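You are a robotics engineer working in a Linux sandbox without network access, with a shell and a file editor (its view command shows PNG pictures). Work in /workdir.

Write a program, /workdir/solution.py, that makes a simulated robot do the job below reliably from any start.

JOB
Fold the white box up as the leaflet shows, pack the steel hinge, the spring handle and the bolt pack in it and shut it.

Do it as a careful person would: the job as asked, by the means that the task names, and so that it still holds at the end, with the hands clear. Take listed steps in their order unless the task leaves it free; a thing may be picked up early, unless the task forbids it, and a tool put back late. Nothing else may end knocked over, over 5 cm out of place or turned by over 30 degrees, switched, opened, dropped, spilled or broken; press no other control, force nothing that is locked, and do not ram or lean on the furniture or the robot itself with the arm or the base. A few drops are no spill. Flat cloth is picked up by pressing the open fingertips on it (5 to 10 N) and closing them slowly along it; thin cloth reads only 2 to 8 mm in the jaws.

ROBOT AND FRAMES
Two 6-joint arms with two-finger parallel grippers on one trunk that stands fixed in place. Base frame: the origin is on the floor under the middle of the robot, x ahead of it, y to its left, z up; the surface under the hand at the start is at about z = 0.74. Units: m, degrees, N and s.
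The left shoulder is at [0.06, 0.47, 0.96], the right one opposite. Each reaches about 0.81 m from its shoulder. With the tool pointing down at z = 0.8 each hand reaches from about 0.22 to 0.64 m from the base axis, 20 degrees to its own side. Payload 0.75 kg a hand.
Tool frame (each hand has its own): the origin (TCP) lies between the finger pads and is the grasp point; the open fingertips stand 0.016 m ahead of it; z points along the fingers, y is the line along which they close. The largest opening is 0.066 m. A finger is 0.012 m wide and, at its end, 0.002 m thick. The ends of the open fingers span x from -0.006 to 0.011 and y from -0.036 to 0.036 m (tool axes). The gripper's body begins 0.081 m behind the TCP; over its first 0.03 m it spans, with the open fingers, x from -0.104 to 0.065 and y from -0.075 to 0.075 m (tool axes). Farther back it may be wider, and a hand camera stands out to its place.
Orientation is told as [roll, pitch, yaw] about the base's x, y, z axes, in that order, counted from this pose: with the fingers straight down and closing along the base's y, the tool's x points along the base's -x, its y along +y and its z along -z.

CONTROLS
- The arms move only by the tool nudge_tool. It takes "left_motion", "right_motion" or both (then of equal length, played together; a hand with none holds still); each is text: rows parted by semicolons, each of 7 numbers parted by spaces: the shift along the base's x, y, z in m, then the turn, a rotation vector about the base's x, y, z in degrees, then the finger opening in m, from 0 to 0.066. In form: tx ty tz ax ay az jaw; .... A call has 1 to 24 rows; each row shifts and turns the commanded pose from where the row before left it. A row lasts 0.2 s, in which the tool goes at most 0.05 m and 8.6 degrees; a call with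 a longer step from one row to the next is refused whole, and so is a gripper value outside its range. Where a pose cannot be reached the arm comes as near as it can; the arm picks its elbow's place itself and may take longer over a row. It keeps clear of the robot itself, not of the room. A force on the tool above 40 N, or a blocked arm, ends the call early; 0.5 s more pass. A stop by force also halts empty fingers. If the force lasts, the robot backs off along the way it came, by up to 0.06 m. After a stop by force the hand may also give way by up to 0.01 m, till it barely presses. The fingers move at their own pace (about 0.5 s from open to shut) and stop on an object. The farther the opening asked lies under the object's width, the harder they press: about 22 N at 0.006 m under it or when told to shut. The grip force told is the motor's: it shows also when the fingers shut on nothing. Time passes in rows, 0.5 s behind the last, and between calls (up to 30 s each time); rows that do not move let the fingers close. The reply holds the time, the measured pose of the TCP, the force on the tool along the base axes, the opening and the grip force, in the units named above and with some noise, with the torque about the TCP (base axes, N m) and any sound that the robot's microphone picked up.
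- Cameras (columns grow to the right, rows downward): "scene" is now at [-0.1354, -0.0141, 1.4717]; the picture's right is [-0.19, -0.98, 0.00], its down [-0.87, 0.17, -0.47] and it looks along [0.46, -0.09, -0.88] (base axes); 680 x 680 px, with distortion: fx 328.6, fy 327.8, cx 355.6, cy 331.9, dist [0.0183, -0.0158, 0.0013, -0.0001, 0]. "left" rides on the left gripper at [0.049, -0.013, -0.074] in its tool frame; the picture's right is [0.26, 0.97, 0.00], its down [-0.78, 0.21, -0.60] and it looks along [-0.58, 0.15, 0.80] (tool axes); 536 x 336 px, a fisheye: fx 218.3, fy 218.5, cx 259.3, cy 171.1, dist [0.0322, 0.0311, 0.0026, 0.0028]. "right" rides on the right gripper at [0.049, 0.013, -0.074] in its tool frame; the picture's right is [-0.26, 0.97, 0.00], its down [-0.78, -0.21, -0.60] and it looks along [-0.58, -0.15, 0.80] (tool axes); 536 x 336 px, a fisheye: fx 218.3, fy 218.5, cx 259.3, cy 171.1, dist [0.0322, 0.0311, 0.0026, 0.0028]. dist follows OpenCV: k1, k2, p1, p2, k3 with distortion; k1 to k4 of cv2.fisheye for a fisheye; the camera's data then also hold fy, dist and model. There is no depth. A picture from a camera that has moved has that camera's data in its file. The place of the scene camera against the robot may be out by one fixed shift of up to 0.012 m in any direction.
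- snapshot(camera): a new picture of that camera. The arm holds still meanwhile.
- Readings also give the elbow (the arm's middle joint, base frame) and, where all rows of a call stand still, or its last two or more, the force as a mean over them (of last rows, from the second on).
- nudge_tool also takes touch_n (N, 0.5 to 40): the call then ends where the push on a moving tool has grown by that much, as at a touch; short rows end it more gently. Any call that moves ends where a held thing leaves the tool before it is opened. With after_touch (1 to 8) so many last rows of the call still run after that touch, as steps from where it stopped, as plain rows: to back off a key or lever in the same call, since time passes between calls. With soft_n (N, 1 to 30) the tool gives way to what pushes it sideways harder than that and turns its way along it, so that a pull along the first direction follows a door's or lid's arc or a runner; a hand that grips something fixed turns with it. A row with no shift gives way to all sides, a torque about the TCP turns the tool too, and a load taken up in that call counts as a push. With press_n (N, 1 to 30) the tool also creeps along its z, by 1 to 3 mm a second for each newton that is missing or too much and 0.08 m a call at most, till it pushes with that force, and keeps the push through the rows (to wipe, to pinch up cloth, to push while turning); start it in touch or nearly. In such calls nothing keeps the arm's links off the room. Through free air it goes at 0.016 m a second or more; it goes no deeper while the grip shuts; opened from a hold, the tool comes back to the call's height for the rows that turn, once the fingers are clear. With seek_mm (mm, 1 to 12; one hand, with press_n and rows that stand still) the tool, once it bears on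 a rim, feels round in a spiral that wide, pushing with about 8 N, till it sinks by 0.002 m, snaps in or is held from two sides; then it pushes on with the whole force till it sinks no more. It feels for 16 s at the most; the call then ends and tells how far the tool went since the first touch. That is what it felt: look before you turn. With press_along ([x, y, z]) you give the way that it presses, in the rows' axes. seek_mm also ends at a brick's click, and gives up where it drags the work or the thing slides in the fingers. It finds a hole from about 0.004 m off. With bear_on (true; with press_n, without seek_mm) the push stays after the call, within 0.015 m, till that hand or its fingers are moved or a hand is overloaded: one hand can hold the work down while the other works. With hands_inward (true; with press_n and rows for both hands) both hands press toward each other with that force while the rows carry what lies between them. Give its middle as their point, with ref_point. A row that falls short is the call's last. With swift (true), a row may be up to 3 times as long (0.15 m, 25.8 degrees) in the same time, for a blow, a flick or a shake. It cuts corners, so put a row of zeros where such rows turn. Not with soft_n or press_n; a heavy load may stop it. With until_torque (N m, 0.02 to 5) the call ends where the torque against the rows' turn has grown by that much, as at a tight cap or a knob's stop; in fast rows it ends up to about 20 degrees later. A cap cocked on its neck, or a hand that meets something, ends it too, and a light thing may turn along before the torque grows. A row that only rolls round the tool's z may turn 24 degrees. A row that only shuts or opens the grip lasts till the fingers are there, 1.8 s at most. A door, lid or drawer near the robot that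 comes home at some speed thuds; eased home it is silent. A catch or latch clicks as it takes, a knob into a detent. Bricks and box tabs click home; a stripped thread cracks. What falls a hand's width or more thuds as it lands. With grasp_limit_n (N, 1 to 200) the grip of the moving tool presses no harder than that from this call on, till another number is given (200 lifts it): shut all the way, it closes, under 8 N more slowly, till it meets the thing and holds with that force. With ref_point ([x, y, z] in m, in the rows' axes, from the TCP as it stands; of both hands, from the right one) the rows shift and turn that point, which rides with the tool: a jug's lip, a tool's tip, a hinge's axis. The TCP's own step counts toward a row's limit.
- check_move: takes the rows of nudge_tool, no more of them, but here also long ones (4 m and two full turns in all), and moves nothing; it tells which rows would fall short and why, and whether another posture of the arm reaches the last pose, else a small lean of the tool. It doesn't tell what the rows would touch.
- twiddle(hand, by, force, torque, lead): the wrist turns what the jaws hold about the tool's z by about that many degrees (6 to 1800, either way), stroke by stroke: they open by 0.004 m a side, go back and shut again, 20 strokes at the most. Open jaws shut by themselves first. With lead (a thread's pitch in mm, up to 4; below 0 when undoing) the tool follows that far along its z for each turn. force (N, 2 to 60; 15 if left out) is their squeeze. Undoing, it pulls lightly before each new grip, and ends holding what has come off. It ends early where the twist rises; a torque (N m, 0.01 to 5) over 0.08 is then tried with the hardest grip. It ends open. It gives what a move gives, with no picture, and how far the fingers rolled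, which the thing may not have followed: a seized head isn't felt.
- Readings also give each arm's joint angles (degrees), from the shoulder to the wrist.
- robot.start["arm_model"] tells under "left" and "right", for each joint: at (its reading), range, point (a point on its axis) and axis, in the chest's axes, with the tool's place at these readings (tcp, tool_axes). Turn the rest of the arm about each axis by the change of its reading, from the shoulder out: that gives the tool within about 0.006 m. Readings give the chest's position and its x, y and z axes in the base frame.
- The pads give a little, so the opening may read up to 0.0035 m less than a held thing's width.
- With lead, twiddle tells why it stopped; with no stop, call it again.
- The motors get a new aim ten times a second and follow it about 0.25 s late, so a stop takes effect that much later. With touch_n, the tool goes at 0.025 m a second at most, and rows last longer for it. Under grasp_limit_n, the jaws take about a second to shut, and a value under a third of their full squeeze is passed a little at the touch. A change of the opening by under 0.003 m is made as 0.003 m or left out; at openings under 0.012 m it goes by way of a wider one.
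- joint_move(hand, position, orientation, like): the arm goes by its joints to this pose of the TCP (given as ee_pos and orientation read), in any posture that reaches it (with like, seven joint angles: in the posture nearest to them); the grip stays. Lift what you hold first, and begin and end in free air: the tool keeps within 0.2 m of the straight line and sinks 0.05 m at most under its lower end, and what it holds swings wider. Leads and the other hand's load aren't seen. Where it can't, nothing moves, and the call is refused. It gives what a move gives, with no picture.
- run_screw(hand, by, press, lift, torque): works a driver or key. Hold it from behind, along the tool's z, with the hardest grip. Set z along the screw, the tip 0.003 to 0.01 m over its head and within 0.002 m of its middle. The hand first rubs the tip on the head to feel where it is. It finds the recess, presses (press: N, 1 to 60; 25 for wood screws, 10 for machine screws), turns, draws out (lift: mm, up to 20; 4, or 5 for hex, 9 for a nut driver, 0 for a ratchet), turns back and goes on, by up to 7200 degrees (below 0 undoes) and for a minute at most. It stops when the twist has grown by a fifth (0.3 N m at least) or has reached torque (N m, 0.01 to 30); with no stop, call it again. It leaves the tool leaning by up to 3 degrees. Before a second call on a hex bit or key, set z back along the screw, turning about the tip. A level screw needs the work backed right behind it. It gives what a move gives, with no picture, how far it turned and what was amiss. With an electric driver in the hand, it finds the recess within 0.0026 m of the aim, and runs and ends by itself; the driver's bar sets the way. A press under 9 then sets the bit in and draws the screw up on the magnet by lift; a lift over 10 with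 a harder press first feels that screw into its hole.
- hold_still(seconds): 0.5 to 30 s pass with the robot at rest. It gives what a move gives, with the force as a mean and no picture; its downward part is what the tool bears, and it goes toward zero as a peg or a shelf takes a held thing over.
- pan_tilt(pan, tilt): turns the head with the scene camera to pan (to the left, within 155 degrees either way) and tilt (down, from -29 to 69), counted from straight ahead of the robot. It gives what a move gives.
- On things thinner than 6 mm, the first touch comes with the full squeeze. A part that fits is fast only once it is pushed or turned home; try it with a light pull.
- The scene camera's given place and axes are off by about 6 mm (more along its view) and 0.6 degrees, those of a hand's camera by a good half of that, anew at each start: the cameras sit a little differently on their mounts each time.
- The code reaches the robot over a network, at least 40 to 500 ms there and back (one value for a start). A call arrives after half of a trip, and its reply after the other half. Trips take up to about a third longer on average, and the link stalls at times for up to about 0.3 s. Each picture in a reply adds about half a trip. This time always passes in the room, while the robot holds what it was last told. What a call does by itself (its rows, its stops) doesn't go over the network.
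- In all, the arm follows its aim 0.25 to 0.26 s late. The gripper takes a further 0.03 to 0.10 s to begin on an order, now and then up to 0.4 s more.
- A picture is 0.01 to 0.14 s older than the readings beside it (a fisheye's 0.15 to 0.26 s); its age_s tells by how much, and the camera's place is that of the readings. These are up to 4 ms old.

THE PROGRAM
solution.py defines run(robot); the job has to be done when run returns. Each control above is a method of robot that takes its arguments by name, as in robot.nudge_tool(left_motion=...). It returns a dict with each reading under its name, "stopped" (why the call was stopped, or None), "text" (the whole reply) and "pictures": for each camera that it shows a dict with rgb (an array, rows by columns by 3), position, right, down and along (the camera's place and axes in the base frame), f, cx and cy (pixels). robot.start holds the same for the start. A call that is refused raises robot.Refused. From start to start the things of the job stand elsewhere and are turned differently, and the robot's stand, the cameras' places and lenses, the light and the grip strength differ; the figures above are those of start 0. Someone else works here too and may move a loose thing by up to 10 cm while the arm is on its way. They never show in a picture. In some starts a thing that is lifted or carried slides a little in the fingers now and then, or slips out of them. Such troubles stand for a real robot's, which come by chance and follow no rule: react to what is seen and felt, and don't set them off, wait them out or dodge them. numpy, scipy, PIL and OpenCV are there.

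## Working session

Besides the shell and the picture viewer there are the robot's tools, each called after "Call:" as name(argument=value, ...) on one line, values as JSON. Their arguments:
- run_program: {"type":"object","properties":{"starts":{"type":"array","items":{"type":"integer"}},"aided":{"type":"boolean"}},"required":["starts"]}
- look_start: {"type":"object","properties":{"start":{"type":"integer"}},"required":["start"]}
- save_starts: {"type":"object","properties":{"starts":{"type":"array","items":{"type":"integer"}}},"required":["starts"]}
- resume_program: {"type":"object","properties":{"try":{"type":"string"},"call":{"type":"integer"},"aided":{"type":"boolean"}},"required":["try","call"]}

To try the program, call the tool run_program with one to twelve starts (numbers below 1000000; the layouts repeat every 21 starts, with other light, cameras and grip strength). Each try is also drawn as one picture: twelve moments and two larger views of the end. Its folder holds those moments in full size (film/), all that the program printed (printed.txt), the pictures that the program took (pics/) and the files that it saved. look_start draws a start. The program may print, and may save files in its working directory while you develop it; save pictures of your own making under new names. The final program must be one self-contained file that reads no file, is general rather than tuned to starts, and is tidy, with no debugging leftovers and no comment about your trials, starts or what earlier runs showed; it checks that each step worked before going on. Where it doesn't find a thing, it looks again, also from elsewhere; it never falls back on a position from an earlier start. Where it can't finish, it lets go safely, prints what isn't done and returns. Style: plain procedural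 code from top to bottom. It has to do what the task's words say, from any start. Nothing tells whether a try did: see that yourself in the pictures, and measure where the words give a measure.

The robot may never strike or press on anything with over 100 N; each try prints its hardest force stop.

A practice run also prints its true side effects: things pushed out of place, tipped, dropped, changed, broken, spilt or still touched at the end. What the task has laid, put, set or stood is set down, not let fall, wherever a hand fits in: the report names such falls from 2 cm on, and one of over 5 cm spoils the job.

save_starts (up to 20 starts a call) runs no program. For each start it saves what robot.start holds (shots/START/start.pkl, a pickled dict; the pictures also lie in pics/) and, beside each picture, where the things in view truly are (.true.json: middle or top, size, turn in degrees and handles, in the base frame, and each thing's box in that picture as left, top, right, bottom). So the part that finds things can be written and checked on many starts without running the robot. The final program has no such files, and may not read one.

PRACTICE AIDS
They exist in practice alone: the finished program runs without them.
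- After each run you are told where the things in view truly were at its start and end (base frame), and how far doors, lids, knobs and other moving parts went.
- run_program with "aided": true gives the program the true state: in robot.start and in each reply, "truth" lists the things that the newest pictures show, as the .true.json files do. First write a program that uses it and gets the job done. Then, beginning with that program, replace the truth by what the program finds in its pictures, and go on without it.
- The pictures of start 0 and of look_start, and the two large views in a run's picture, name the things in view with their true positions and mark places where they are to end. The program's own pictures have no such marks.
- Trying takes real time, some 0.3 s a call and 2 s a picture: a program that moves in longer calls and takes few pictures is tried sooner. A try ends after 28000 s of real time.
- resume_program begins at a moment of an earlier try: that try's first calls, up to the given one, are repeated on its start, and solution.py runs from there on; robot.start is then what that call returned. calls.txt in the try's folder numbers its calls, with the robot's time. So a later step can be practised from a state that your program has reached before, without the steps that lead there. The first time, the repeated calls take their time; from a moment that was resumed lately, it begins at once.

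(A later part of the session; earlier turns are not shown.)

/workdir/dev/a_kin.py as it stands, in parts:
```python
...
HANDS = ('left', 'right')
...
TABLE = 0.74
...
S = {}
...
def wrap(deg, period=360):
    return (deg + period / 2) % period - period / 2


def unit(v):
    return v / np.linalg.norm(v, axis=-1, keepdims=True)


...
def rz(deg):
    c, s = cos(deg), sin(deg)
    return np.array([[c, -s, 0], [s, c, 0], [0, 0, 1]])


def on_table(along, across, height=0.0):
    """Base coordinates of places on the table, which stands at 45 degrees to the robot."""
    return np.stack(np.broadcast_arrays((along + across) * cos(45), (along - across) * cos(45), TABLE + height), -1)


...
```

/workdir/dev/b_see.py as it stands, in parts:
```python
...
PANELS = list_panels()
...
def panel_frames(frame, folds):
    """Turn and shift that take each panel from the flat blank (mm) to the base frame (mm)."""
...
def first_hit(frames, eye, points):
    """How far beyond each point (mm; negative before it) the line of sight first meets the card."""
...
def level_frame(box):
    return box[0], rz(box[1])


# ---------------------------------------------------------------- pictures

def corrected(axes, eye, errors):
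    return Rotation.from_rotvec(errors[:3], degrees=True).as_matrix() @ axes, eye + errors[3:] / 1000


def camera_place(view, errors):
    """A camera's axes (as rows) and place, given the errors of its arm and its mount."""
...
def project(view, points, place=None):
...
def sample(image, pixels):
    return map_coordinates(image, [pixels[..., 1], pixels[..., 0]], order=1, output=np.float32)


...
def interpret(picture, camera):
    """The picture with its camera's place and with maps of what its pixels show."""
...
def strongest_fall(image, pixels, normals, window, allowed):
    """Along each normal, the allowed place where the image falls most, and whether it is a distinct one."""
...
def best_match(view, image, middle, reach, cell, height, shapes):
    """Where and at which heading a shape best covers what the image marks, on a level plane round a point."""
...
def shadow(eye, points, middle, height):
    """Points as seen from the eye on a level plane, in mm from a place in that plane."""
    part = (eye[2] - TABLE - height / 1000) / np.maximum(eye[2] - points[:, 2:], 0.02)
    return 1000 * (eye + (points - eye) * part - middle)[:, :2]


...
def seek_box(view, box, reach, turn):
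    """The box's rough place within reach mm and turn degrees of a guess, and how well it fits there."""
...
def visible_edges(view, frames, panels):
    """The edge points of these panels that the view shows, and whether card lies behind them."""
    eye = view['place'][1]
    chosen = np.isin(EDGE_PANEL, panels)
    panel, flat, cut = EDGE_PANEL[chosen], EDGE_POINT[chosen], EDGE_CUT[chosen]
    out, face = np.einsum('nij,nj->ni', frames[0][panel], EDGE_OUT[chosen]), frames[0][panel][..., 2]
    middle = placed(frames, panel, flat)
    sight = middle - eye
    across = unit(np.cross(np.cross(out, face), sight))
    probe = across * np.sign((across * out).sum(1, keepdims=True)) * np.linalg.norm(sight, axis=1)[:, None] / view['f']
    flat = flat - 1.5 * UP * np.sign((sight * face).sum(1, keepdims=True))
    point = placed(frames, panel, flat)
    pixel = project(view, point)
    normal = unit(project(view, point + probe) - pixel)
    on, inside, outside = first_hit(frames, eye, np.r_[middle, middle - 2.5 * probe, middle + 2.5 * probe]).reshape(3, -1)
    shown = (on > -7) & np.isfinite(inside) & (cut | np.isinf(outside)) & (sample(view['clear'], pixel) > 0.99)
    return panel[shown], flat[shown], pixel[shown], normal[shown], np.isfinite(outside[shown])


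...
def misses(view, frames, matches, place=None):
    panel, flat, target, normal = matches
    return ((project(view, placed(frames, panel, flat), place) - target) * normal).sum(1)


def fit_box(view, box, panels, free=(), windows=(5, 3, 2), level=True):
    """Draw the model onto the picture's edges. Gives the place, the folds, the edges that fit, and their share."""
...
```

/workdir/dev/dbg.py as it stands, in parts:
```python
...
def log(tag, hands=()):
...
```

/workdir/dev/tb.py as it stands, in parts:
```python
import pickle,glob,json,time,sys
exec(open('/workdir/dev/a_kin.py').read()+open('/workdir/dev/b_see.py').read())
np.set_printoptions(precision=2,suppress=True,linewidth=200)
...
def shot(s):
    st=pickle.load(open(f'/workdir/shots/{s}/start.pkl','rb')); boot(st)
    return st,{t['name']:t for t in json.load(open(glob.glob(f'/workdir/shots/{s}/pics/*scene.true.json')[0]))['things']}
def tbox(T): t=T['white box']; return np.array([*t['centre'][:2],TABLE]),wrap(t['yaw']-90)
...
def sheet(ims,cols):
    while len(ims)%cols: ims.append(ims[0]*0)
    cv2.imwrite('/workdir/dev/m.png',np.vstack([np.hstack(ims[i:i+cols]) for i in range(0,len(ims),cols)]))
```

View /workdir/dev/m.png

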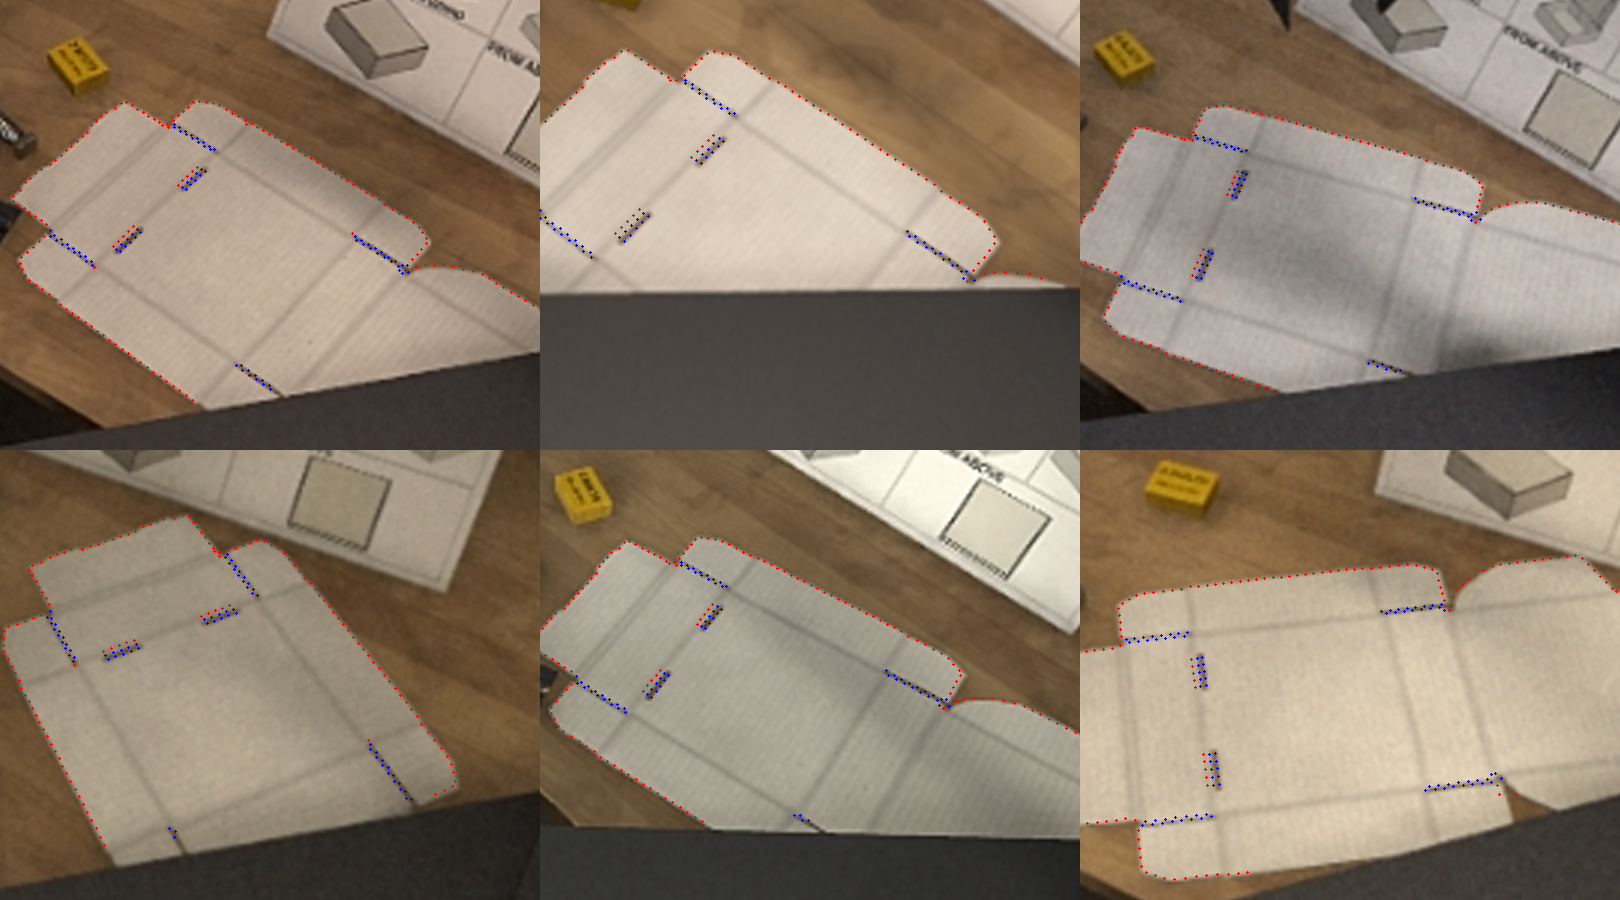

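```bash
cd /workdir/dev; python3 - <<'E'
s=open('b_see.py').read()
s=s.replace("""    on, inside, outside = first_hit(frames, eye, np.r_[middle, middle - 2.5 * probe, middle + 2.5 * probe]).reshape(3, -1)
    shown = (on > -7) & np.isfinite(inside) & (cut | np.isinf(outside)) & (sample(view['clear'], pixel) > 0.99)
    return panel[shown], flat[shown], pixel[shown], normal[shown], np.isfinite(outside[shown])
""","""    hits = first_hit(frames, eye, np.concatenate([middle + k * probe for k in (0, -2.5, 1.2, 2.5)])).reshape(4, -1)
    backed = np.isfinite(hits[2:]).any(0)
    shown = (hits[0] > -7) & np.isfinite(hits[1]) & (cut | ~backed) & (sample(view['clear'], pixel) > 0.99)
    return panel[shown], flat[shown], pixel[shown], normal[shown], backed[shown]
""")
open('b_see.py','w').write(s)
E
cat > t3.py <<'E'
from tb import *
D=[]
for s in range(20):
    st,T=shot(s)
    for h in HANDS:
        v=dict(st['pictures'][h]); v['g']=cv2.GaussianBlur(np.asarray(v['rgb'])[...,0].astype(np.float32),(0,0),0.6)+4
        D.append((h,v,S['mount'][h]))
M={h:(D[i][2][0],np.array([49,-13 if h=='left' else 13,-74])/1000) for i,h in enumerate(HANDS)}
print([np.mean([d[2][1] for d in D if d[0]==h],0)*1000 for h in HANDS])
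def pts(F):
    P=[];Q=[]
    for sy in(1,-1):
        G=F*[1,sy,1]/1000
        for a,b,ts in((G[0],G[1],np.linspace(0,.9,7)),(G[1],G[2],(.25,.5,.75)),(G[2],G[3],np.linspace(.15,1,7))):
            for t in ts: P.append(a+(b-a)*t); Q.append(a+(b-a)*(t+.01))
    return np.array(P),np.array(Q)
F=np.array([[14,43,0],[8,34,16],[-1,33,16],[-9,33,0.]])
X=np.zeros((len(D),3))
for it,w in enumerate((18,12,6,4,3,2,2)):
    P,Q=pts(F); ms=[]
    for k,(h,v,_) in enumerate(D):
        for rep in range(2):
            pl=(M[h][0],M[h][1]+X[k]/1000); px=project(v,P,pl); t=unit(project(v,Q,pl)-px); n=np.c_[t[:,1],-t[:,0]]
            cen=project(v,np.array([[0.002,0.04,0.0],[0.002,-0.04,0]]),pl).repeat(17,0); n*=np.sign(((cen-px)*n).sum(1))[:,None]
            tg,ok=strongest_fall(v['g'],px,n,w,lambda a,b:sample(v['g'],a)>1.6*sample(v['g'],b))
            X[k]=least_squares(lambda x:np.r_[((project(v,P,(M[h][0],M[h][1]+x/1000))-tg)*n).sum(1)[ok],x/6],X[k],loss='cauchy',f_scale=max(w/4,.5)).x
        ms.append((tg,n,ok))
    use=[k for k,m in enumerate(ms) if m[2][:17].sum()>11 and m[2][17:].sum()>11]
    def res(z):
        G=z[:12].reshape(4,3); P,_=pts(G); Y=z[12:].reshape(-1,3)
        return np.concatenate([((project(D[k][1],P,(M[D[k][0]][0],M[D[k][0]][1]+y/1000))-ms[k][0])*ms[k][1]).sum(1)[ms[k][2]] for k,y in zip(use,Y)]+[Y.ravel()/8,(G[:,2]-[0,16,16,0])/[.3,.1,.5,.3],(G[2:,1]-33)/.2,(G-F).ravel()/20])
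    r=least_squares(res,np.r_[F.ravel(),X[use].ravel()],loss='cauchy',f_scale=max(w/4,.5),max_nfev=12); F=r.x[:12].reshape(4,3); X[use]=r.x[12:].reshape(-1,3)
    print(w,len(use),np.median(abs(r.fun)).round(3),F.ravel(),X[use].mean(0),X[use].std(0))
for k in(10,11,36,37): print(D[k][0],k//2,X[k],k in use)
ims=[]
for k in use[:12]:
    h,v,_=D[k]; px=project(v,pts(F)[0],(M[h][0],M[h][1]+X[k]/1000)); c=np.array([150,120]); im=cv2.resize(np.asarray(v['rgb'])[120:230,150:400,::-1],None,fx=2,fy=2)
    for p in px: cv2.circle(im,tuple(((p-c)*2+1).astype(int).tolist()),1,(0,0,255),-1)
    ims.append(im)
sheet(ims,3)
E
python3 t3.py
```

```text
[array([ 48.37, -12.92, -73.68]), array([ 48.45,  12.86, -74.45])]
18 34 0.249 [11.92 43.28  0.02  9.64 31.8  15.99 -0.05 31.96 17.03 -4.98 33.32 -0.15] [-0.93  0.21  3.17] [3.06 2.3  4.04]
12 30 0.183 [12.63 41.29 -0.    9.92 32.75 15.99 -0.2  32.65 15.91 -4.87 33.69  0.05] [-0.02  0.08  0.84] [2.95 2.08 3.05]
6 29 0.155 [11.99 42.62  0.    9.49 33.11 16.01 -0.64 32.92 15.76 -5.82 34.24  0.01] [-0.04  0.22  0.02] [3.03 2.02 3.16]
4 29 0.143 [11.64 43.17  0.    9.32 33.17 16.01 -0.79 32.96 15.7  -6.17 34.37  0.01] [-0.11  0.14 -0.03] [3.02 2.07 3.07]
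3 29 0.141 [11.69 43.01 -0.    9.31 33.19 16.01 -0.79 32.98 15.67 -6.19 34.4   0.  ] [-0.13  0.4  -0.03] [3.04 2.21 3.08]
2 28 0.133 [11.55 42.72 -0.    9.06 33.28 16.   -0.93 32.98 15.32 -6.32 34.42  0.  ] [-0.2   0.24 -0.37] [3.08 2.04 3.13]
2 28 0.131 [11.51 42.86  0.    9.07 33.27 16.   -0.94 32.98 15.34 -6.34 34.43  0.  ] [-0.21  0.24 -0.35] [3.08 2.04 3.13]
left 5 [ 3.86  8.57 -5.  ] False
right 5 [-0.27 -1.12 -4.16] True
left 18 [  3.81   0.16 -15.4 ] False
right 18 [-5.9  -1.73  6.38] True
```

View /workdir/dev/m.png

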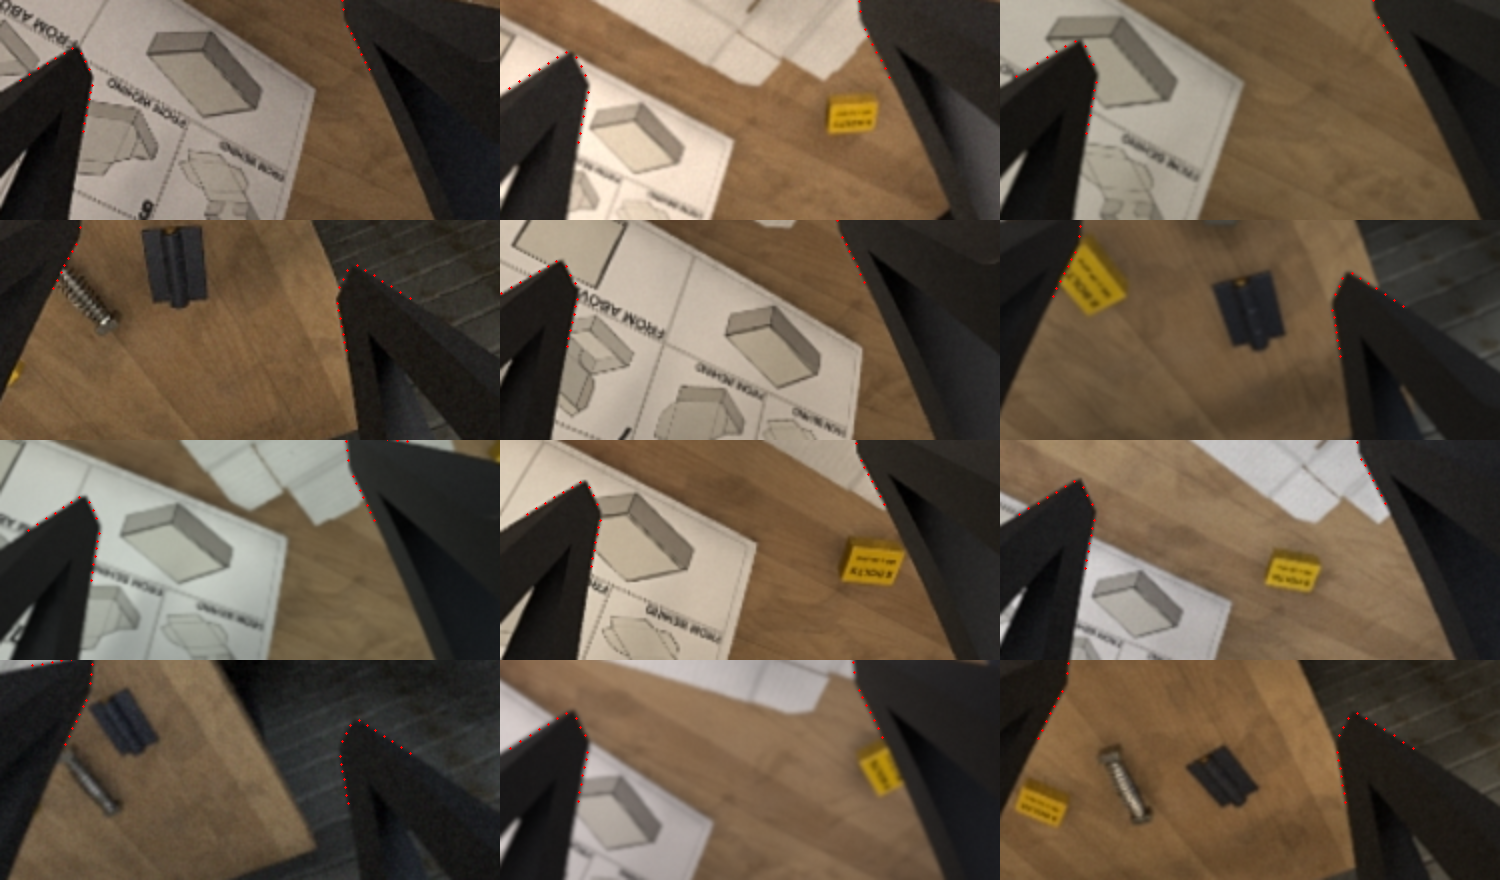

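```bash
cd /workdir/dev; cat >> b_see.py <<'E'
# ---------------------------------------------------------------- calibration on the flat blank

# The outline of an open fingertip as the hand's camera sees it, in tool axes (mm).
FINGERTIP = np.array([(11.5, 42.9, 0), (9.1, 33.3, 16), (-0.9, 33, 15.3), (-6.3, 34.4, 0)])

# How far off these are apt to be: joints (degrees), their give (degrees per N m), a camera's axes and place (mm).
ARM_DOUBT = np.array([1.5, 1.5, 1.5, 2.5, 2.5, 2.5, 0.1, 0.25, 2, 2, 0.35, 0.35, 0.35, 4, 4, 4])
SCENE_DOUBT = np.array([0.6, 0.6, 0.6, 8, 8, 8])


def finger_misses(hand, matches, errors):
    view, points, target, normal = matches
    return ((project(view, points, corrected(*S['mount'][hand], errors)) - target) * normal).sum(1)


def match_fingers(hand, views):
    """The open fingertips' outline, found where all of a hand's pictures are dark."""
    image = np.max([cv2.GaussianBlur(view['rgb'][..., 0].astype(np.float32), (0, 0), 0.6) for view in views], 0) + 4
    lines = [np.linspace(a, b, 8)[1:-1] for a, b in zip(FINGERTIP, FINGERTIP[1:])]
    lines = np.array([line * (1, side, 1) for side in (1, -1) for line in lines]) / 1000
    points, shift = lines.reshape(-1, 3), np.zeros(3)
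    for window in (20, 12, 6, 3, 2):
        place = corrected(*S['mount'][hand], np.r_[0, 0, 0, shift])
        pixel = project(views[0], lines, place)
        normal = unit(pixel[:, -1] - pixel[:, 0])[:, ::-1] * (1, -1)
        inward = pixel.reshape(2, -1, 2).mean(1).repeat(3, 0) - pixel.mean(1)
        normal = (normal * np.sign((normal * inward).sum(1, keepdims=True))).repeat(6, 0)
        target, found = strongest_fall(image, pixel.reshape(-1, 2), normal, window,
                                       lambda bright, dark: sample(image, bright) > 1.6 * sample(image, dark))
        matches = views[0], points[found], target[found], normal[found]
        shift = least_squares(lambda x: np.r_[finger_misses(hand, matches, np.r_[0, 0, 0, x]), x / 6], shift,
                              loss='cauchy', f_scale=window / 4).x
    return matches


def match_blank(view):
    """The flat blank's edges in a view whose camera may be well off its given place; None if they don't fit."""
    box = seek_box(view, S['box'], 50, 10)
    _, _, matches, share = fit_box(view, box, range(len(PANELS)), windows=(14, 8, 4, 2, 2), level=False)
    return matches if share > 0.45 and len(matches[0]) > 40 else None


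def calibrate():
    """Fit the errors of arms and cameras, and the blank's place in each survey, to all the surveys' pictures."""
    surveys = S['surveys']
    fingers = {hand: match_fingers(hand, [view for _, seen in surveys for view, _ in seen if view['camera'] == hand])
               for hand in HANDS}

    def state(x):
        places = [(box[0] + (dx / 1000, dy / 1000, 0), box[1] + turn)
                  for (box, _), (dx, dy, turn) in zip(surveys, x[38:].reshape(-1, 3))]
        return {'left': x[:16], 'right': x[16:32], 'scene': x[32:38]}, places

    def residuals(x):
        errors, places = state(x)
        parts = [x / doubt] + [finger_misses(hand, fingers[hand], errors[hand][10:]) for hand in HANDS]
        for (middle, heading), (_, seen) in zip(places, surveys):
            for view, (_, flat, target, normal) in seen:
                place = camera_place(view, errors[view['camera']])
                pixel = project(view, middle + flat @ rz(heading).T / 1000, place)
                parts.append(((pixel - target) * normal).sum(1) * (1.5 if view['camera'] == 'scene' else 0.4))
        return np.concatenate(parts)

    doubt = np.r_[ARM_DOUBT, ARM_DOUBT, SCENE_DOUBT, [40, 40, 5] * len(surveys)]
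    x = least_squares(residuals, np.zeros(len(doubt)), loss='soft_l1', x_scale=doubt, max_nfev=25).x
    S['errors'], places = state(x)
    S['box'] = places[-1]


# ---------------------------------------------------------------- finding the table and the parts

# For each part: its length and width, the height of its outline, and the width at which it is gripped (mm).
PARTS = {'steel hinge': (70, 50, 7, 16), 'spring handle': (100, 24, 22, 22), 'bolt pack': (55, 40, 20, 40)}
TABLE_THICKNESS = 0.025


def measure_table(view):
    """How far across the table's near edge lies, and how far along its end."""
    along, across = np.mgrid[0.2:0.85:0.002, 0.1:0.6:0.002]
    top = sample(view['wood'], project(view, on_table(along, across))) > 0.5
    side = sample(view['wood'], project(view, on_table(along, across, -TABLE_THICKNESS))) > 0.5
    top, side = (cv2.morphologyEx(wood.astype(np.uint8), cv2.MORPH_OPEN, np.ones((7, 7))) for wood in (top, side))
    if side[50:200].any(1).mean() < 0.5:
        raise RuntimeError('the table is not in sight')
    S['edge'] = np.percentile(across[0][side[50:200].argmax(1)][side[50:200].any(1)], 35)
    S['end'] = np.median(along[-1, 0] - 0.002 * top[::-1, 70:].argmax(0))


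def seek_part(view, name, near, reach):
    """A part's middle and the heading of its long axis within reach mm of a place; None if it isn't there."""
    length, width, height, _ = PARTS[name]
    marks = view['yellow'] if name == 'bolt pack' else (view['tint'] > 0.2) & ~view['card']
    marks = cv2.morphologyEx(marks.astype(np.uint8), cv2.MORPH_CLOSE, np.ones((3, 3) if view['camera'] == 'scene' else (7, 7)))
    corners = np.array([(x * length, y * width, z * height) for x in (-0.5, 0.5) for y in (-0.5, 0.5) for z in (0, 1)])
    found = near, 0.0
    for cell, headings in ((4, np.arange(0, 180, 10)), (1.5, np.arange(-9, 10, 1.5))):
        shapes = []
        for heading in found[1] + headings:
            points = shadow(view['place'][1], found[0] + corners @ rz(heading).T / 1000, found[0], height / 2)
            shapes.append((heading, [cv2.convexHull(points.astype(np.float32))[:, 0]]))
        found, score = best_match(view, marks, found[0], reach + 70, cell, height / 2, shapes)
        reach = 10
    return found, score


E
cat > t4.py <<'E'
from tb import *
for s in range(20):
    st,T=shot(s); v=interpret(st['pictures']['scene'],'scene'); tb_=tbox(T)
    b=seek_box(v,(np.array([0.34,-0.2,TABLE]),45.0),150,60); S['box']=b; m=match_blank(v)
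    x=least_squares(lambda x:np.r_[misses(v,panel_frames(level_frame(tb_),S['folds']),m,corrected(*S['mount']['scene'],x))*1.5,x/SCENE_DOUBT],np.zeros(6),loss='soft_l1').x
    S['errors']['scene']=x; v=interpret(st['pictures']['scene'],'scene'); measure_table(v)
    o='%2d %s edge %.3f end %.3f'%(s,x.round(1),S['edge'],S['end']); t=time.time()
    for n in PARTS:
        f,sc=seek_part(v,n,on_table(0.38,0.4),230); o+=' | %5.1f %5.1f %5.1f sc %.2f'%(*((f[0][:2]-T[n]['centre'][:2])*1000),wrap(f[1]-T[n]['yaw'],180),sc)
    print(o,'t%.1f'%(time.time()-t))
E
python3 t4.py
```

```text
 0 [-0.3 -0.3  0.1 -3.8  2.8 -8.7] edge 0.192 end 0.637 |  -0.5  -0.1   3.5 sc 0.77 | -113.0  22.9  34.0 sc 0.39 |  -0.5   0.4  -1.0 sc 0.83 t0.0
 1 [-0.4  0.4  0.  -4.1 11.3  4.6] edge 0.192 end 0.642 |   1.0   0.9   2.0 sc 0.77 | -236.0  98.4  14.0 sc 0.58 |   0.0  -1.6  -2.0 sc 0.80 t0.0
 2 [ 0.2 -0.3  0.3 -5.1  0.2 -5. ] edge 0.194 end 0.590 |  -1.0  -0.1   3.0 sc 0.78 | -226.5  43.9   8.0 sc 0.56 |  -0.5  -1.6   0.5 sc 0.85 t0.0
 3 [ -0.2  -0.5   0.9  -3.5  -4.6 -13.7] edge 0.192 end 0.567 |  -2.0  -1.1   0.5 sc 0.79 | -175.5 163.4  -3.5 sc 0.52 |   0.0  -1.6   4.0 sc 0.84 t0.0
 4 [-0.   0.2 -0.1  4.5  3.9 -1.5] edge 0.188 end 0.488 |  -2.0   0.9   1.5 sc 0.69 | -117.5  29.4  30.0 sc 0.53 |  -1.5  -0.1  -0.5 sc 0.66 t0.0
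 5 [ 0.1  0.4  0.3  3.7  3.6 -3.2] edge 0.190 end 0.558 | -53.5 154.4 -13.5 sc 0.46 | -267.5  84.9  16.5 sc 0.56 |   1.0  -0.6   3.5 sc 0.81 t0.0
 6 [-0.  -0.1  0.6  2.9 -4.3 -3.6] edge 0.192 end 0.676 |  -1.0   0.4  -1.5 sc 0.75 | -76.0 199.4  30.0 sc 0.48 |   2.0  -0.1  -1.0 sc 0.77 t0.0
 7 [ -0.2  -0.4  -0.3 -10.4  -4.2  -2.8] edge 0.190 end 0.591 |  -0.5   1.4   2.0 sc 0.78 | -235.0  80.4  -3.5 sc 0.54 |  -1.0   0.9  -0.5 sc 0.83 t0.0
 8 [-0.  -0.2 -0.1 -0.3 -7.  -4.7] edge 0.188 end 0.493 | -186.0  46.4  -6.5 sc 0.50 | -211.5 146.9  16.5 sc 0.47 |   3.0  -8.6 -87.0 sc 0.32 t0.0
 9 [ 0.   0.4 -0.3 -0.9  0.7 -7.8] edge 0.190 end 0.542 |   0.5   0.4   1.0 sc 0.78 | -205.0  76.9 -32.5 sc 0.47 |   0.0   1.4  -2.0 sc 0.85 t0.0
10 [ 0.   0.   0.6 -7.4 -2.6 -6.1] edge 0.188 end 0.572 |  -3.0  -0.1   3.5 sc 0.78 | -121.5 -43.1  30.5 sc 0.43 |  -2.5  -1.1   1.0 sc 0.82 t0.0
11 [ 0.7  0.1 -0.3 -5.6 19.3 -1.6] edge 0.192 end 0.590 |   1.0   0.9  -1.0 sc 0.75 | -255.0  80.4  13.5 sc 0.53 |  -2.5  -1.1  -2.5 sc 0.84 t0.0
12 [ 0.2 -0.1  0.1 -5.1  7.3 -9.3] edge 0.192 end 0.615 |  -1.0  -0.1  -2.0 sc 0.74 | -246.0  80.4 -10.0 sc 0.54 |  -1.5  -1.6  -1.5 sc 0.84 t0.0
13 [-0.1 -0.2  0.6  1.   1.4 -2.2] edge 0.194 end 0.534 |   0.0  -0.1  -3.0 sc 0.79 | -67.5 282.9   1.5 sc 0.51 |   0.5  -2.1   1.0 sc 0.82 t0.0
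14 [ 0.1 -0.4  0.7  3.9 -0.2 -2.3] edge 0.192 end 0.534 |  -2.0  -2.1  -1.5 sc 0.79 | -51.0 228.9  19.5 sc 0.52 |   0.5  -1.6   1.5 sc 0.84 t0.0
15 [ -0.4  -0.3   0.3   1.9   7.6 -10.5] edge 0.192 end 0.583 |  -1.0   0.4   4.5 sc 0.73 | -84.0  39.9  21.5 sc 0.42 |   2.0  -1.6   0.5 sc 0.86 t0.0
16 [  0.2  -0.5  -0.   -5.2   2.5 -10.7] edge 0.194 end 0.628 |   0.0   0.9   7.0 sc 0.74 | -289.5  23.4 -17.0 sc 0.52 |   2.5  -1.6  -2.5 sc 0.82 t0.0
17 [-0.1 -0.2  0.2  8.6  2.9 -1.2] edge 0.194 end 0.583 |   1.5   0.9  -0.5 sc 0.77 | -110.5 207.9 -24.0 sc 0.50 |  -0.5  -2.1  -1.5 sc 0.81 t0.0
18 [ 0.2 -0.4 -0.2  2.9  7.  -4.3] edge 0.196 end 0.691 |   1.5  -1.1  -2.0 sc 0.79 | -276.0 -25.6  36.5 sc 0.51 |   1.0  -3.1  -2.5 sc 0.86 t0.0
19 [ 0.5 -0.5  0.3 -6.4 -7.9 -6.2] edge 0.190 end 0.564 |   0.5   0.9  -1.0 sc 0.78 |  -9.5 279.4 -15.5 sc 0.50 |  -1.5   0.9  11.0 sc 0.81 t0.0
```

```bash
cd /workdir/dev; cat > t5.py <<'E'
from tb import *
ims=[]
def tiles(v,c,r,z):
    u,w=project(v,c).astype(int); sl=np.s_[w-r:w+r,u-r:u+r]
    col=cv2.GaussianBlur(v['rgb'].astype(np.float32),(0,0),0.8)+4; L=np.log(col/S['wood'][v['camera']])
    A=[v['rgb'][sl][:,:,::-1]]+[cv2.applyColorMap(np.clip(m[sl]*255,0,255).astype(np.uint8),cv2.COLORMAP_JET) for m in((v['tint']+0.2)/0.8,(L[...,0]+1.2)/1.6)]
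    return np.hstack([cv2.resize(a,(176,176),interpolation=cv2.INTER_NEAREST) for a in A])
for s in (0,1,2,3,4,6,7,10,12,15,17,18):
    st,T=shot(s); v=interpret(st['pictures']['scene'],'scene'); ims.append(tiles(v,np.array(T['spring handle']['centre']),26,4))
for s in (4,9,13):
    st,T=shot(s); v=interpret(st['pictures']['left'],'left'); ims.append(tiles(v,np.array(T['spring handle']['centre']),44,4)); print(S['wood'])
sheet(ims,3)
E
python3 t5.py
```

```text
{'left': array([108.68,  87.36,  62.6 ], dtype=float32)}
{'left': array([121.9 ,  91.65,  62.05], dtype=float32)}
{'left': array([136.41, 111.5 ,  76.87], dtype=float32)}
```

View /workdir/dev/m.png

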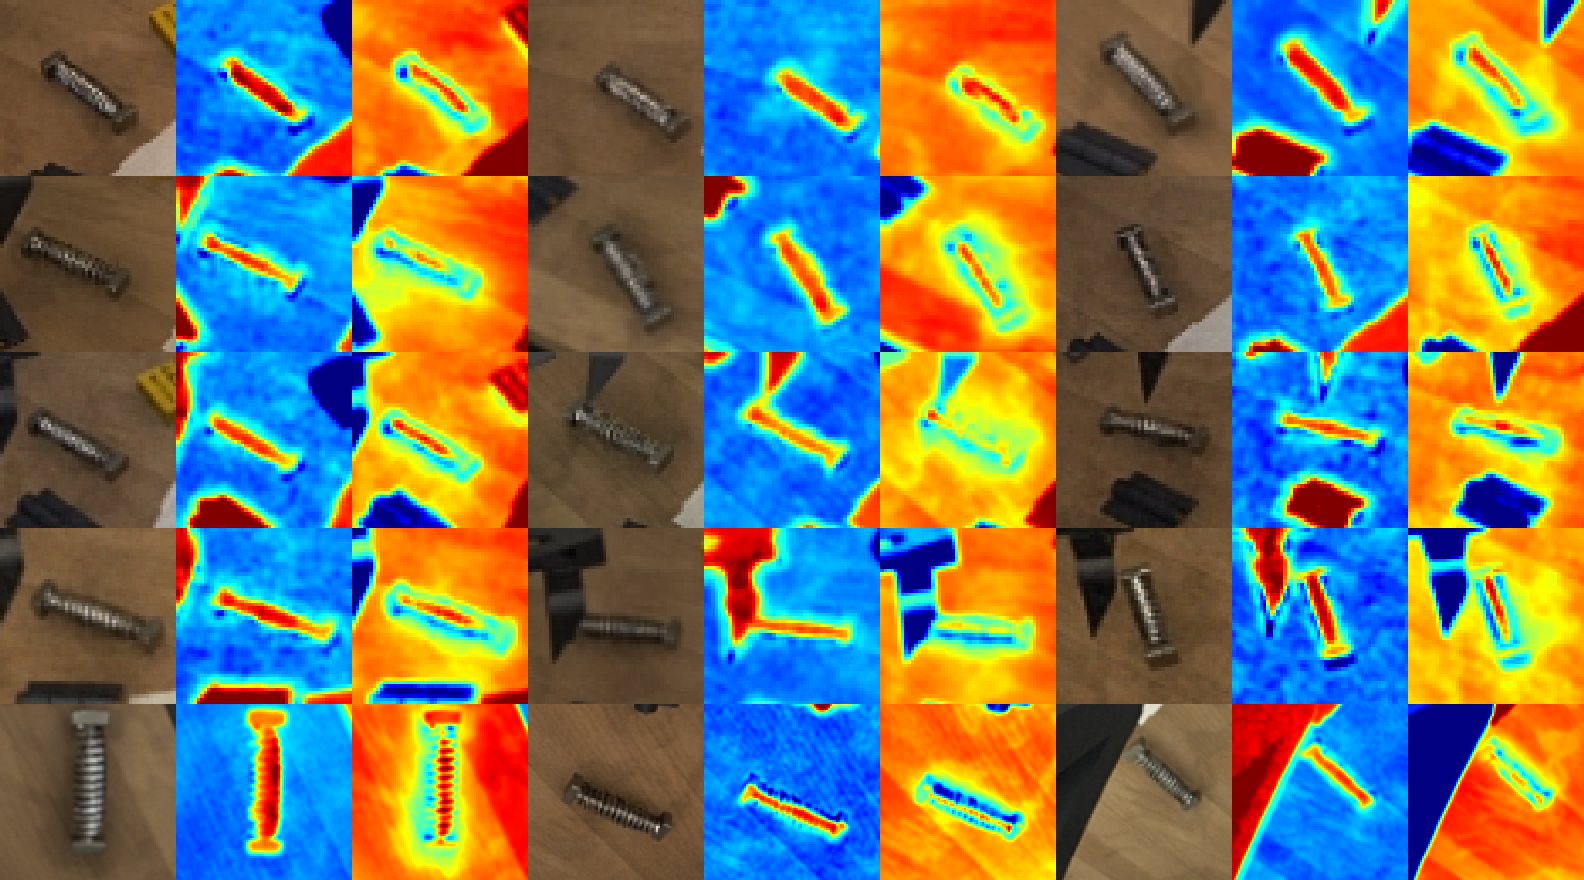

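```bash
cd /workdir/runs; grep -H -E "slot|tow|drag|off  " 0[0-2]*/printed.txt | cut -c1-170 | head -50; grep -n "def \|press_n" ../dev/e1.py ../dev/e2.py ../dev/e3.py | cut -c1-200 | head -40
```

```text
013_start5/printed.txt:off     box 398 -147 a46 | | l 0,150,12 e 0,-2,2 F 1,4,2 | r -2,-54,0 e -2,0,-3 F -5,1,26
014_start5/printed.txt:drag    box 363 -111 a46 | | l -3,208,121 e -1,-1,1 F 0,1,2 | r -24,1,1 e -2,1,-2 F 4,-0,0
015_start5/printed.txt:off     box 398 -147 a46 | | l 31,124,50 e 2,-2,2 F -1,-3,-2 | r 19,-55,-0 e -1,-0,-3 F -6,1,21
016_start5/printed.txt:drag    box 412 -55 a48 | | l 29,204,124 e -2,-1,4 F -1,-2,-1 | r -29,-22,0 e -2,-14,-3 F -11,-3,13
019_start5/printed.txt:off     box 397 -51 a49 |RS43 | l 18,-33,17 e -1,-1,6 F -0,-3,-2 | r -3,-172,21 e -1,1,-3 F -6,2,2
020_start5/printed.txt:off     box 415 -65 a47 |RS43 | l 1,15,7 e -1,-4,4 F 2,5,15 | r 2,-150,21 e 0,1,-3 F -6,2,3
022_start5/printed.txt:  7 dragged s179 n385 a46 | | r -41,1,4 e 0,0,0 F 1,0,5 j60
022_start5/printed.txt:  8 off     s179 n385 a46 | | r -37,1,34 e 3,0,6 F -0,-0,-4 j60
022_start5/printed.txt: 11 dragged s196 n370 a45 | | r -34,16,4 e -0,-10,1 F -6,-3,9 j60
022_start5/printed.txt: 12 off     s195 n369 a45 | | r -32,15,31 e 1,-0,3 F -0,-1,-4 j60
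022_start5/printed.txt: 15 dragged s197 n363 a44 | | r -37,27,4 e 0,-5,1 F -4,-2,4 j60
022_start5/printed.txt: 16 off     s197 n363 a44 | | r -37,27,31 e 0,-0,3 F 0,1,-5 j60
022_start5/printed.txt: 19 dragged s273 n291 a44 | | r -21,24,3 e 2,-17,-0 F -8,-5,11 j60
022_start5/printed.txt: 20 off     s272 n291 a44 | | r -21,23,26 e -1,-1,-2 F 2,-0,-4 j60
023_start5/printed.txt:  9 dragged s178 n378 a46 | | r 60,33,2 e 0,1,-3 F -5,-1,2 j0
023_start5/printed.txt: 10 dragged s180 n365 a46 | | r 61,49,2 e 2,-10,-3 F -6,-3,6 j0
023_start5/printed.txt: 12 off     s179 n364 a46 | | r 57,58,35 e -1,0,-3 F 0,1,-0 j0
023_start5/printed.txt: 16 dragged s180 n362 a45 | | r -111,36,4 e -1,-0,-1 F -4,-1,2 j0
023_start5/printed.txt: 17 dragged s181 n355 a44 | | r -110,46,2 e 0,0,0 F -4,-3,6 j0
023_start5/printed.txt: 19 off     s181 n355 a44 | | r -109,53,46 e -1,0,-3 F 2,1,-4 j0
023_start5/printed.txt: 23 dragged s182 n369 a44 | | r -70,-23,3 e 1,2,-2 F -5,0,2 j0
023_start5/printed.txt: 24 dragged s186 n394 a45 | | r -71,-33,3 e 4,7,-2 F -2,3,6 j0
023_start5/printed.txt: 26 off     s185 n395 a45 | | r -73,-38,43 e -0,-0,-3 F 3,-0,-3 j0
023_start5/printed.txt: 30 dragged s175 n395 a45 | | r -88,2,3 e 2,2,-2 F 6,0,-1 j0
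023_start5/printed.txt: 31 dragged s161 n395 a45 | | r -110,2,3 e 5,1,-2 F 6,0,1 j0
023_start5/printed.txt: 33 off     s159 n395 a45 | | r -112,0,41 e 0,-0,-2 F 2,-0,-4 j0
023_start5/printed.txt: 37 dragged s169 n395 a45 | | r -32,-1,2 e -2,-1,-3 F -6,0,3 j0
023_start5/printed.txt: 38 dragged s185 n395 a45 | | r -7,-1,2 e -2,-1,-3 F -6,-1,4 j0
023_start5/printed.txt: 40 off     s185 n395 a45 | | r -6,-1,43 e 0,-0,-2 F 4,-1,-2 j0
023_start5/printed.txt: 44 dragged s186 n398 a45 | | r 107,-14,1 e -2,4,-4 F -7,1,3 j0
023_start5/printed.txt: 45 dragged s187 n405 a44 | | r 108,-16,1 e 0,12,-4 F -7,2,5 j0
023_start5/printed.txt: 47 off     s187 n407 a44 | | r 104,-26,33 e -1,0,-4 F 5,-1,-1 j0
024_start5/printed.txt:  9 dragged s182 n373 a45 | | r -31,-5,2 e 3,-12,-3 F -3,-5,12 j60
024_start5/printed.txt: 10 dragged s185 n342 a43 | | r -30,2,2 e 7,-13,-3 F -3,-4,10 j60
024_start5/printed.txt: 12 off     s184 n339 a43 | | r -37,12,37 e -0,-1,-2 F 2,1,-2 j60
024_start5/printed.txt: 16 dragged s192 n351 a43 | | r -6,-23,19 e 5,5,-2 F -4,2,8 j60
024_start5/printed.txt: 17 dragged s197 n362 a43 | | r -1,-16,23 e 0,0,0 F -6,7,15 j59
024_start5/printed.txt: 19 off     s197 n363 a43 | | r -5,-38,56 e -1,-1,-4 F 2,-1,-2 j60
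024_start5/printed.txt: 23 dragged s211 n363 a44 | | r 29,-49,4 e -2,-3,3 F -8,1,7 j60
024_start5/printed.txt: 24 dragged s232 n363 a46 | | r 51,-51,4 e -1,-3,3 F -10,-0,6 j60
024_start5/printed.txt: 26 off     s232 n363 a46 | | r 49,-49,38 e -0,-0,-3 F 5,-1,-1 j60
024_start5/printed.txt: 30 dragged s232 n363 a46 | | r -12,-107,35 e 0,0,0 F 6,-1,-3 j60
024_start5/printed.txt: 31 dragged s232 n363 a46 | | r -12,-107,35 e 0,0,0 F 3,-1,-3 j60
024_start5/printed.txt: 33 off     s232 n363 a46 | | r -2,-108,78 e -0,0,-3 F 3,-0,0 j60
025_start5/printed.txt: 10 dragged s186 n387 a46 | | r 95,-47,6 e -1,-2,-5 F -10,-0,7 j60
025_start5/printed.txt: 11 dragged s198 n389 a48 | | r 100,-49,6 e -2,-3,-5 F -10,1,6 j60
025_start5/printed.txt: 12 dragged s212 n390 a49 | | r 105,-49,3 e -2,-2,-8 F -10,1,4 j60
025_start5/printed.txt: 13 dragged s231 n391 a52 | | r 105,-54,3 e -1,-2,-8 F -12,2,6 j60
025_start5/printed.txt: 16 off     s231 n391 a52 | | r 102,-52,30 e -1,1,-4 F 7,-2,0 j60
025_start5/printed.txt: 20 dragged s244 n350 a51 | | r -48,-146,1 e 1,-3,-2 F -5,1,7 j60
../dev/e1.py:2:def run(robot):
../dev/e1.py:11:    def arc(th, r, P=0):
../dev/e2.py:2:def run(robot):
../dev/e3.py:2:def cs(th): return np.cos(np.radians(th)), np.sin(np.radians(th))
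../dev/e3.py:3:def ang(k): return truth()[k]['now']
../dev/e3.py:4:def wait(s): S['last'] = S['robot'].hold_still(seconds=s)
../dev/e3.py:5:def run(robot):
```

```bash
cd /workdir/runs; grep -H -E "slot|towed|off  " 02[6-8]*/printed.txt | cut -c1-170 | head -24; cat 028*/printed.txt | cut -c1-200 | head -40
```

```text
026_start5/printed.txt:  7 slot    s197 n389 a47 | | r 86,-46,4 e -1,-2,-5 F -9,1,6 j30
026_start5/printed.txt:  8 towed   s308 n288 a49 | | r 89,-40,5 e 0,-14,-8 F -13,-3,8 j30
026_start5/printed.txt: 10 off     s296 n279 a50 | | r 84,-35,30 e -1,1,-5 F -4,-1,0 j30
027_start5/printed.txt:  7 slot    s197 n390 a47 | | r 85,-45,3 e -1,-1,-5 F -9,1,7 j30
027_start5/printed.txt:  8 towed   s283 n267 a51 | | r 91,-37,5 e 2,-11,-8 F -8,-2,8 j30
027_start5/printed.txt: 10 off     s274 n263 a52 | | r 81,-34,31 e -2,0,-4 F -0,-0,-0 j30
 14 tilt    s274 n262 a52 TILT6 |RS-1 | l 64,115,-2 e -1,-2,2 F -0,3,4 j0
[0.468, -0.061, 0.761]
 15 under   s274 n262 a52 TILT6 |RS-1 | r -38,-99,25 e -3,0,-6 F 6,-3,-4 j66
 17 pinch   s273 n253 a53 TILT5 |RS-5 LS33 | r -38,-105,28 e -2,2,-3 F 5,-1,-2 j2
 18 down    s272 n256 a53 |RS-1 LS41 | r -37,-105,14 e -2,2,-1 F -2,-1,9 j2
 19 top     s277 n260 a53 |RS-1 LS134 | r -37,-67,17 e 2,7,2 F -5,2,6 j2
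 21 back    s276 n263 a53 |RS-1 LS85 | r -36,-88,24 e 2,-1,3 F -8,1,9 j2
 22 carried s308 n263 a50 |RS-1 LS85 | r -36,-88,24 e 1,1,2 F -9,0,8 j2
 24 free    s308 n263 a50 |RS-1 LS79
 29 hold    s311 n263 a50 |RS-1 LS79 | r -12,-9,0 e 1,0,-6 F -9,-1,13 j0
 31 top     s313 n268 a50 |RS135 LS79 RF-1 RB-1 | l 43,40,37 e 2,-2,2 F 1,7,3 j40 | r -11,-9,0 e 3,-4,-6 F -8,-1,12 j0
 34 rest    s311 n267 a50 |RS79 LS79 RF-1 RB-1
 38 carried s276 n256 a78 TILT1 |RS79 LS84 RF-1 RB-1 | r -40,-88,17 e -2,3,-4 F -5,5,2 j2
 40 free    s276 n256 a78 |RS79 LS79 RF-1 RB-1
 46 pinch   s276 n258 a77 |RS87 LS79 RB-1 | l 102,91,31 e -3,-1,1 F -0,1,4 j2
 47 ear     s279 n262 a76 |RS83 LS79 RF135 RB-1 | l 60,75,32 e 6,-7,2 F 4,2,1 j2
 50 rest    s279 n262 a76 |RS80 LS79 RF70 RB-1
 53 pinch   s281 n264 a75 |RS80 LS86 RF70 RB-1 | l 105,-85,31 e -1,-1,1 F 1,1,6 j2
 54 ear     s281 n264 a75 |RS80 LS85 RF70 LF143 RB-1 | l 58,-71,33 e 1,-1,2 F 3,3,12 j2
 57 rest    s281 n264 a75 |RS80 LS79 RF70 LF74 RB-1
 65 pinch   s281 n265 a75 |RS80 LS86 RF70 LF74 RB-1 | r -106,-88,26 e -1,-0,-4 F -4,2,6 j2
 66 ear     s280 n264 a74 |RS80 LS84 RF70 LF74 RB-1 LB144 | r -54,-72,27 e -1,4,-3 F -10,5,3 j2
 70 rest    s280 n264 a74 |RS80 LS80 RF70 LF74 RB-1 LB84
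 73 pinch   s280 n264 a74 |RS87 LS79 RF70 LF74 LB84 | r -108,88,26 e -3,0,-4 F -2,0,2 j2
 74 ear     s275 n269 a76 TILT1 |RS86 LS79 RF70 LF74 RB145 LB84 BW-1 | r -49,71,29 e -3,-7,-2 F -6,0,0 j2
 78 rest    s275 n265 a74 |RS80 LS79 RF70 LF74 RB85 LB84
 85 hold    s281 n267 a75 |RS80 LS81 RF70 LF74 RB85 LB87 | r -36,-9,3 e 3,-1,-3 F -5,3,12 j0
 86 hook    s288 n276 a70 TILT1 |RS80 LS81 RF70 LF74 RB85 LB90 FW11 WT2 | l 187,92,15 e -1,-1,1 F 2,2,-7 j60
 87 50      s293 n286 a66 |RS80 LS82 RF70 LF74 RB85 LB93 FW7 IW1 | l 151,76,74 e -2,-4,4 F 1,-0,-6 j60
 88 90      s293 n286 a66 |RS80 LS82 RF70 LF74 RB85 LB93 FW7 IW1 | l 99,47,88 e -1,-1,3 F 2,5,1 j60
 90 roll    s293 n286 a66 |RS80 LS82 RF70 LF74 RB85 LB93 FW7 IW1 | l 87,43,86 e -0,-2,3 F 2,5,0 j60
 91 roll    s293 n286 a66 |RS80 LS82 RF70 LF74 RB85 LB93 FW7 IW1 | l 75,41,79 e 0,-2,3 F 3,5,1 j60
 92 roll    s293 n286 a66 |RS80 LS82 RF70 LF74 RB85 LB93 FW7 IW1 | l 66,39,69 e -1,-3,4 F 3,6,2 j60
 93 roll    s293 n285 a66 |RS81 LS82 RF70 LF74 RB85 LB93 FW7 IW1 | l 63,36,59 e 0,-5,5 F 2,3,2 j60
```

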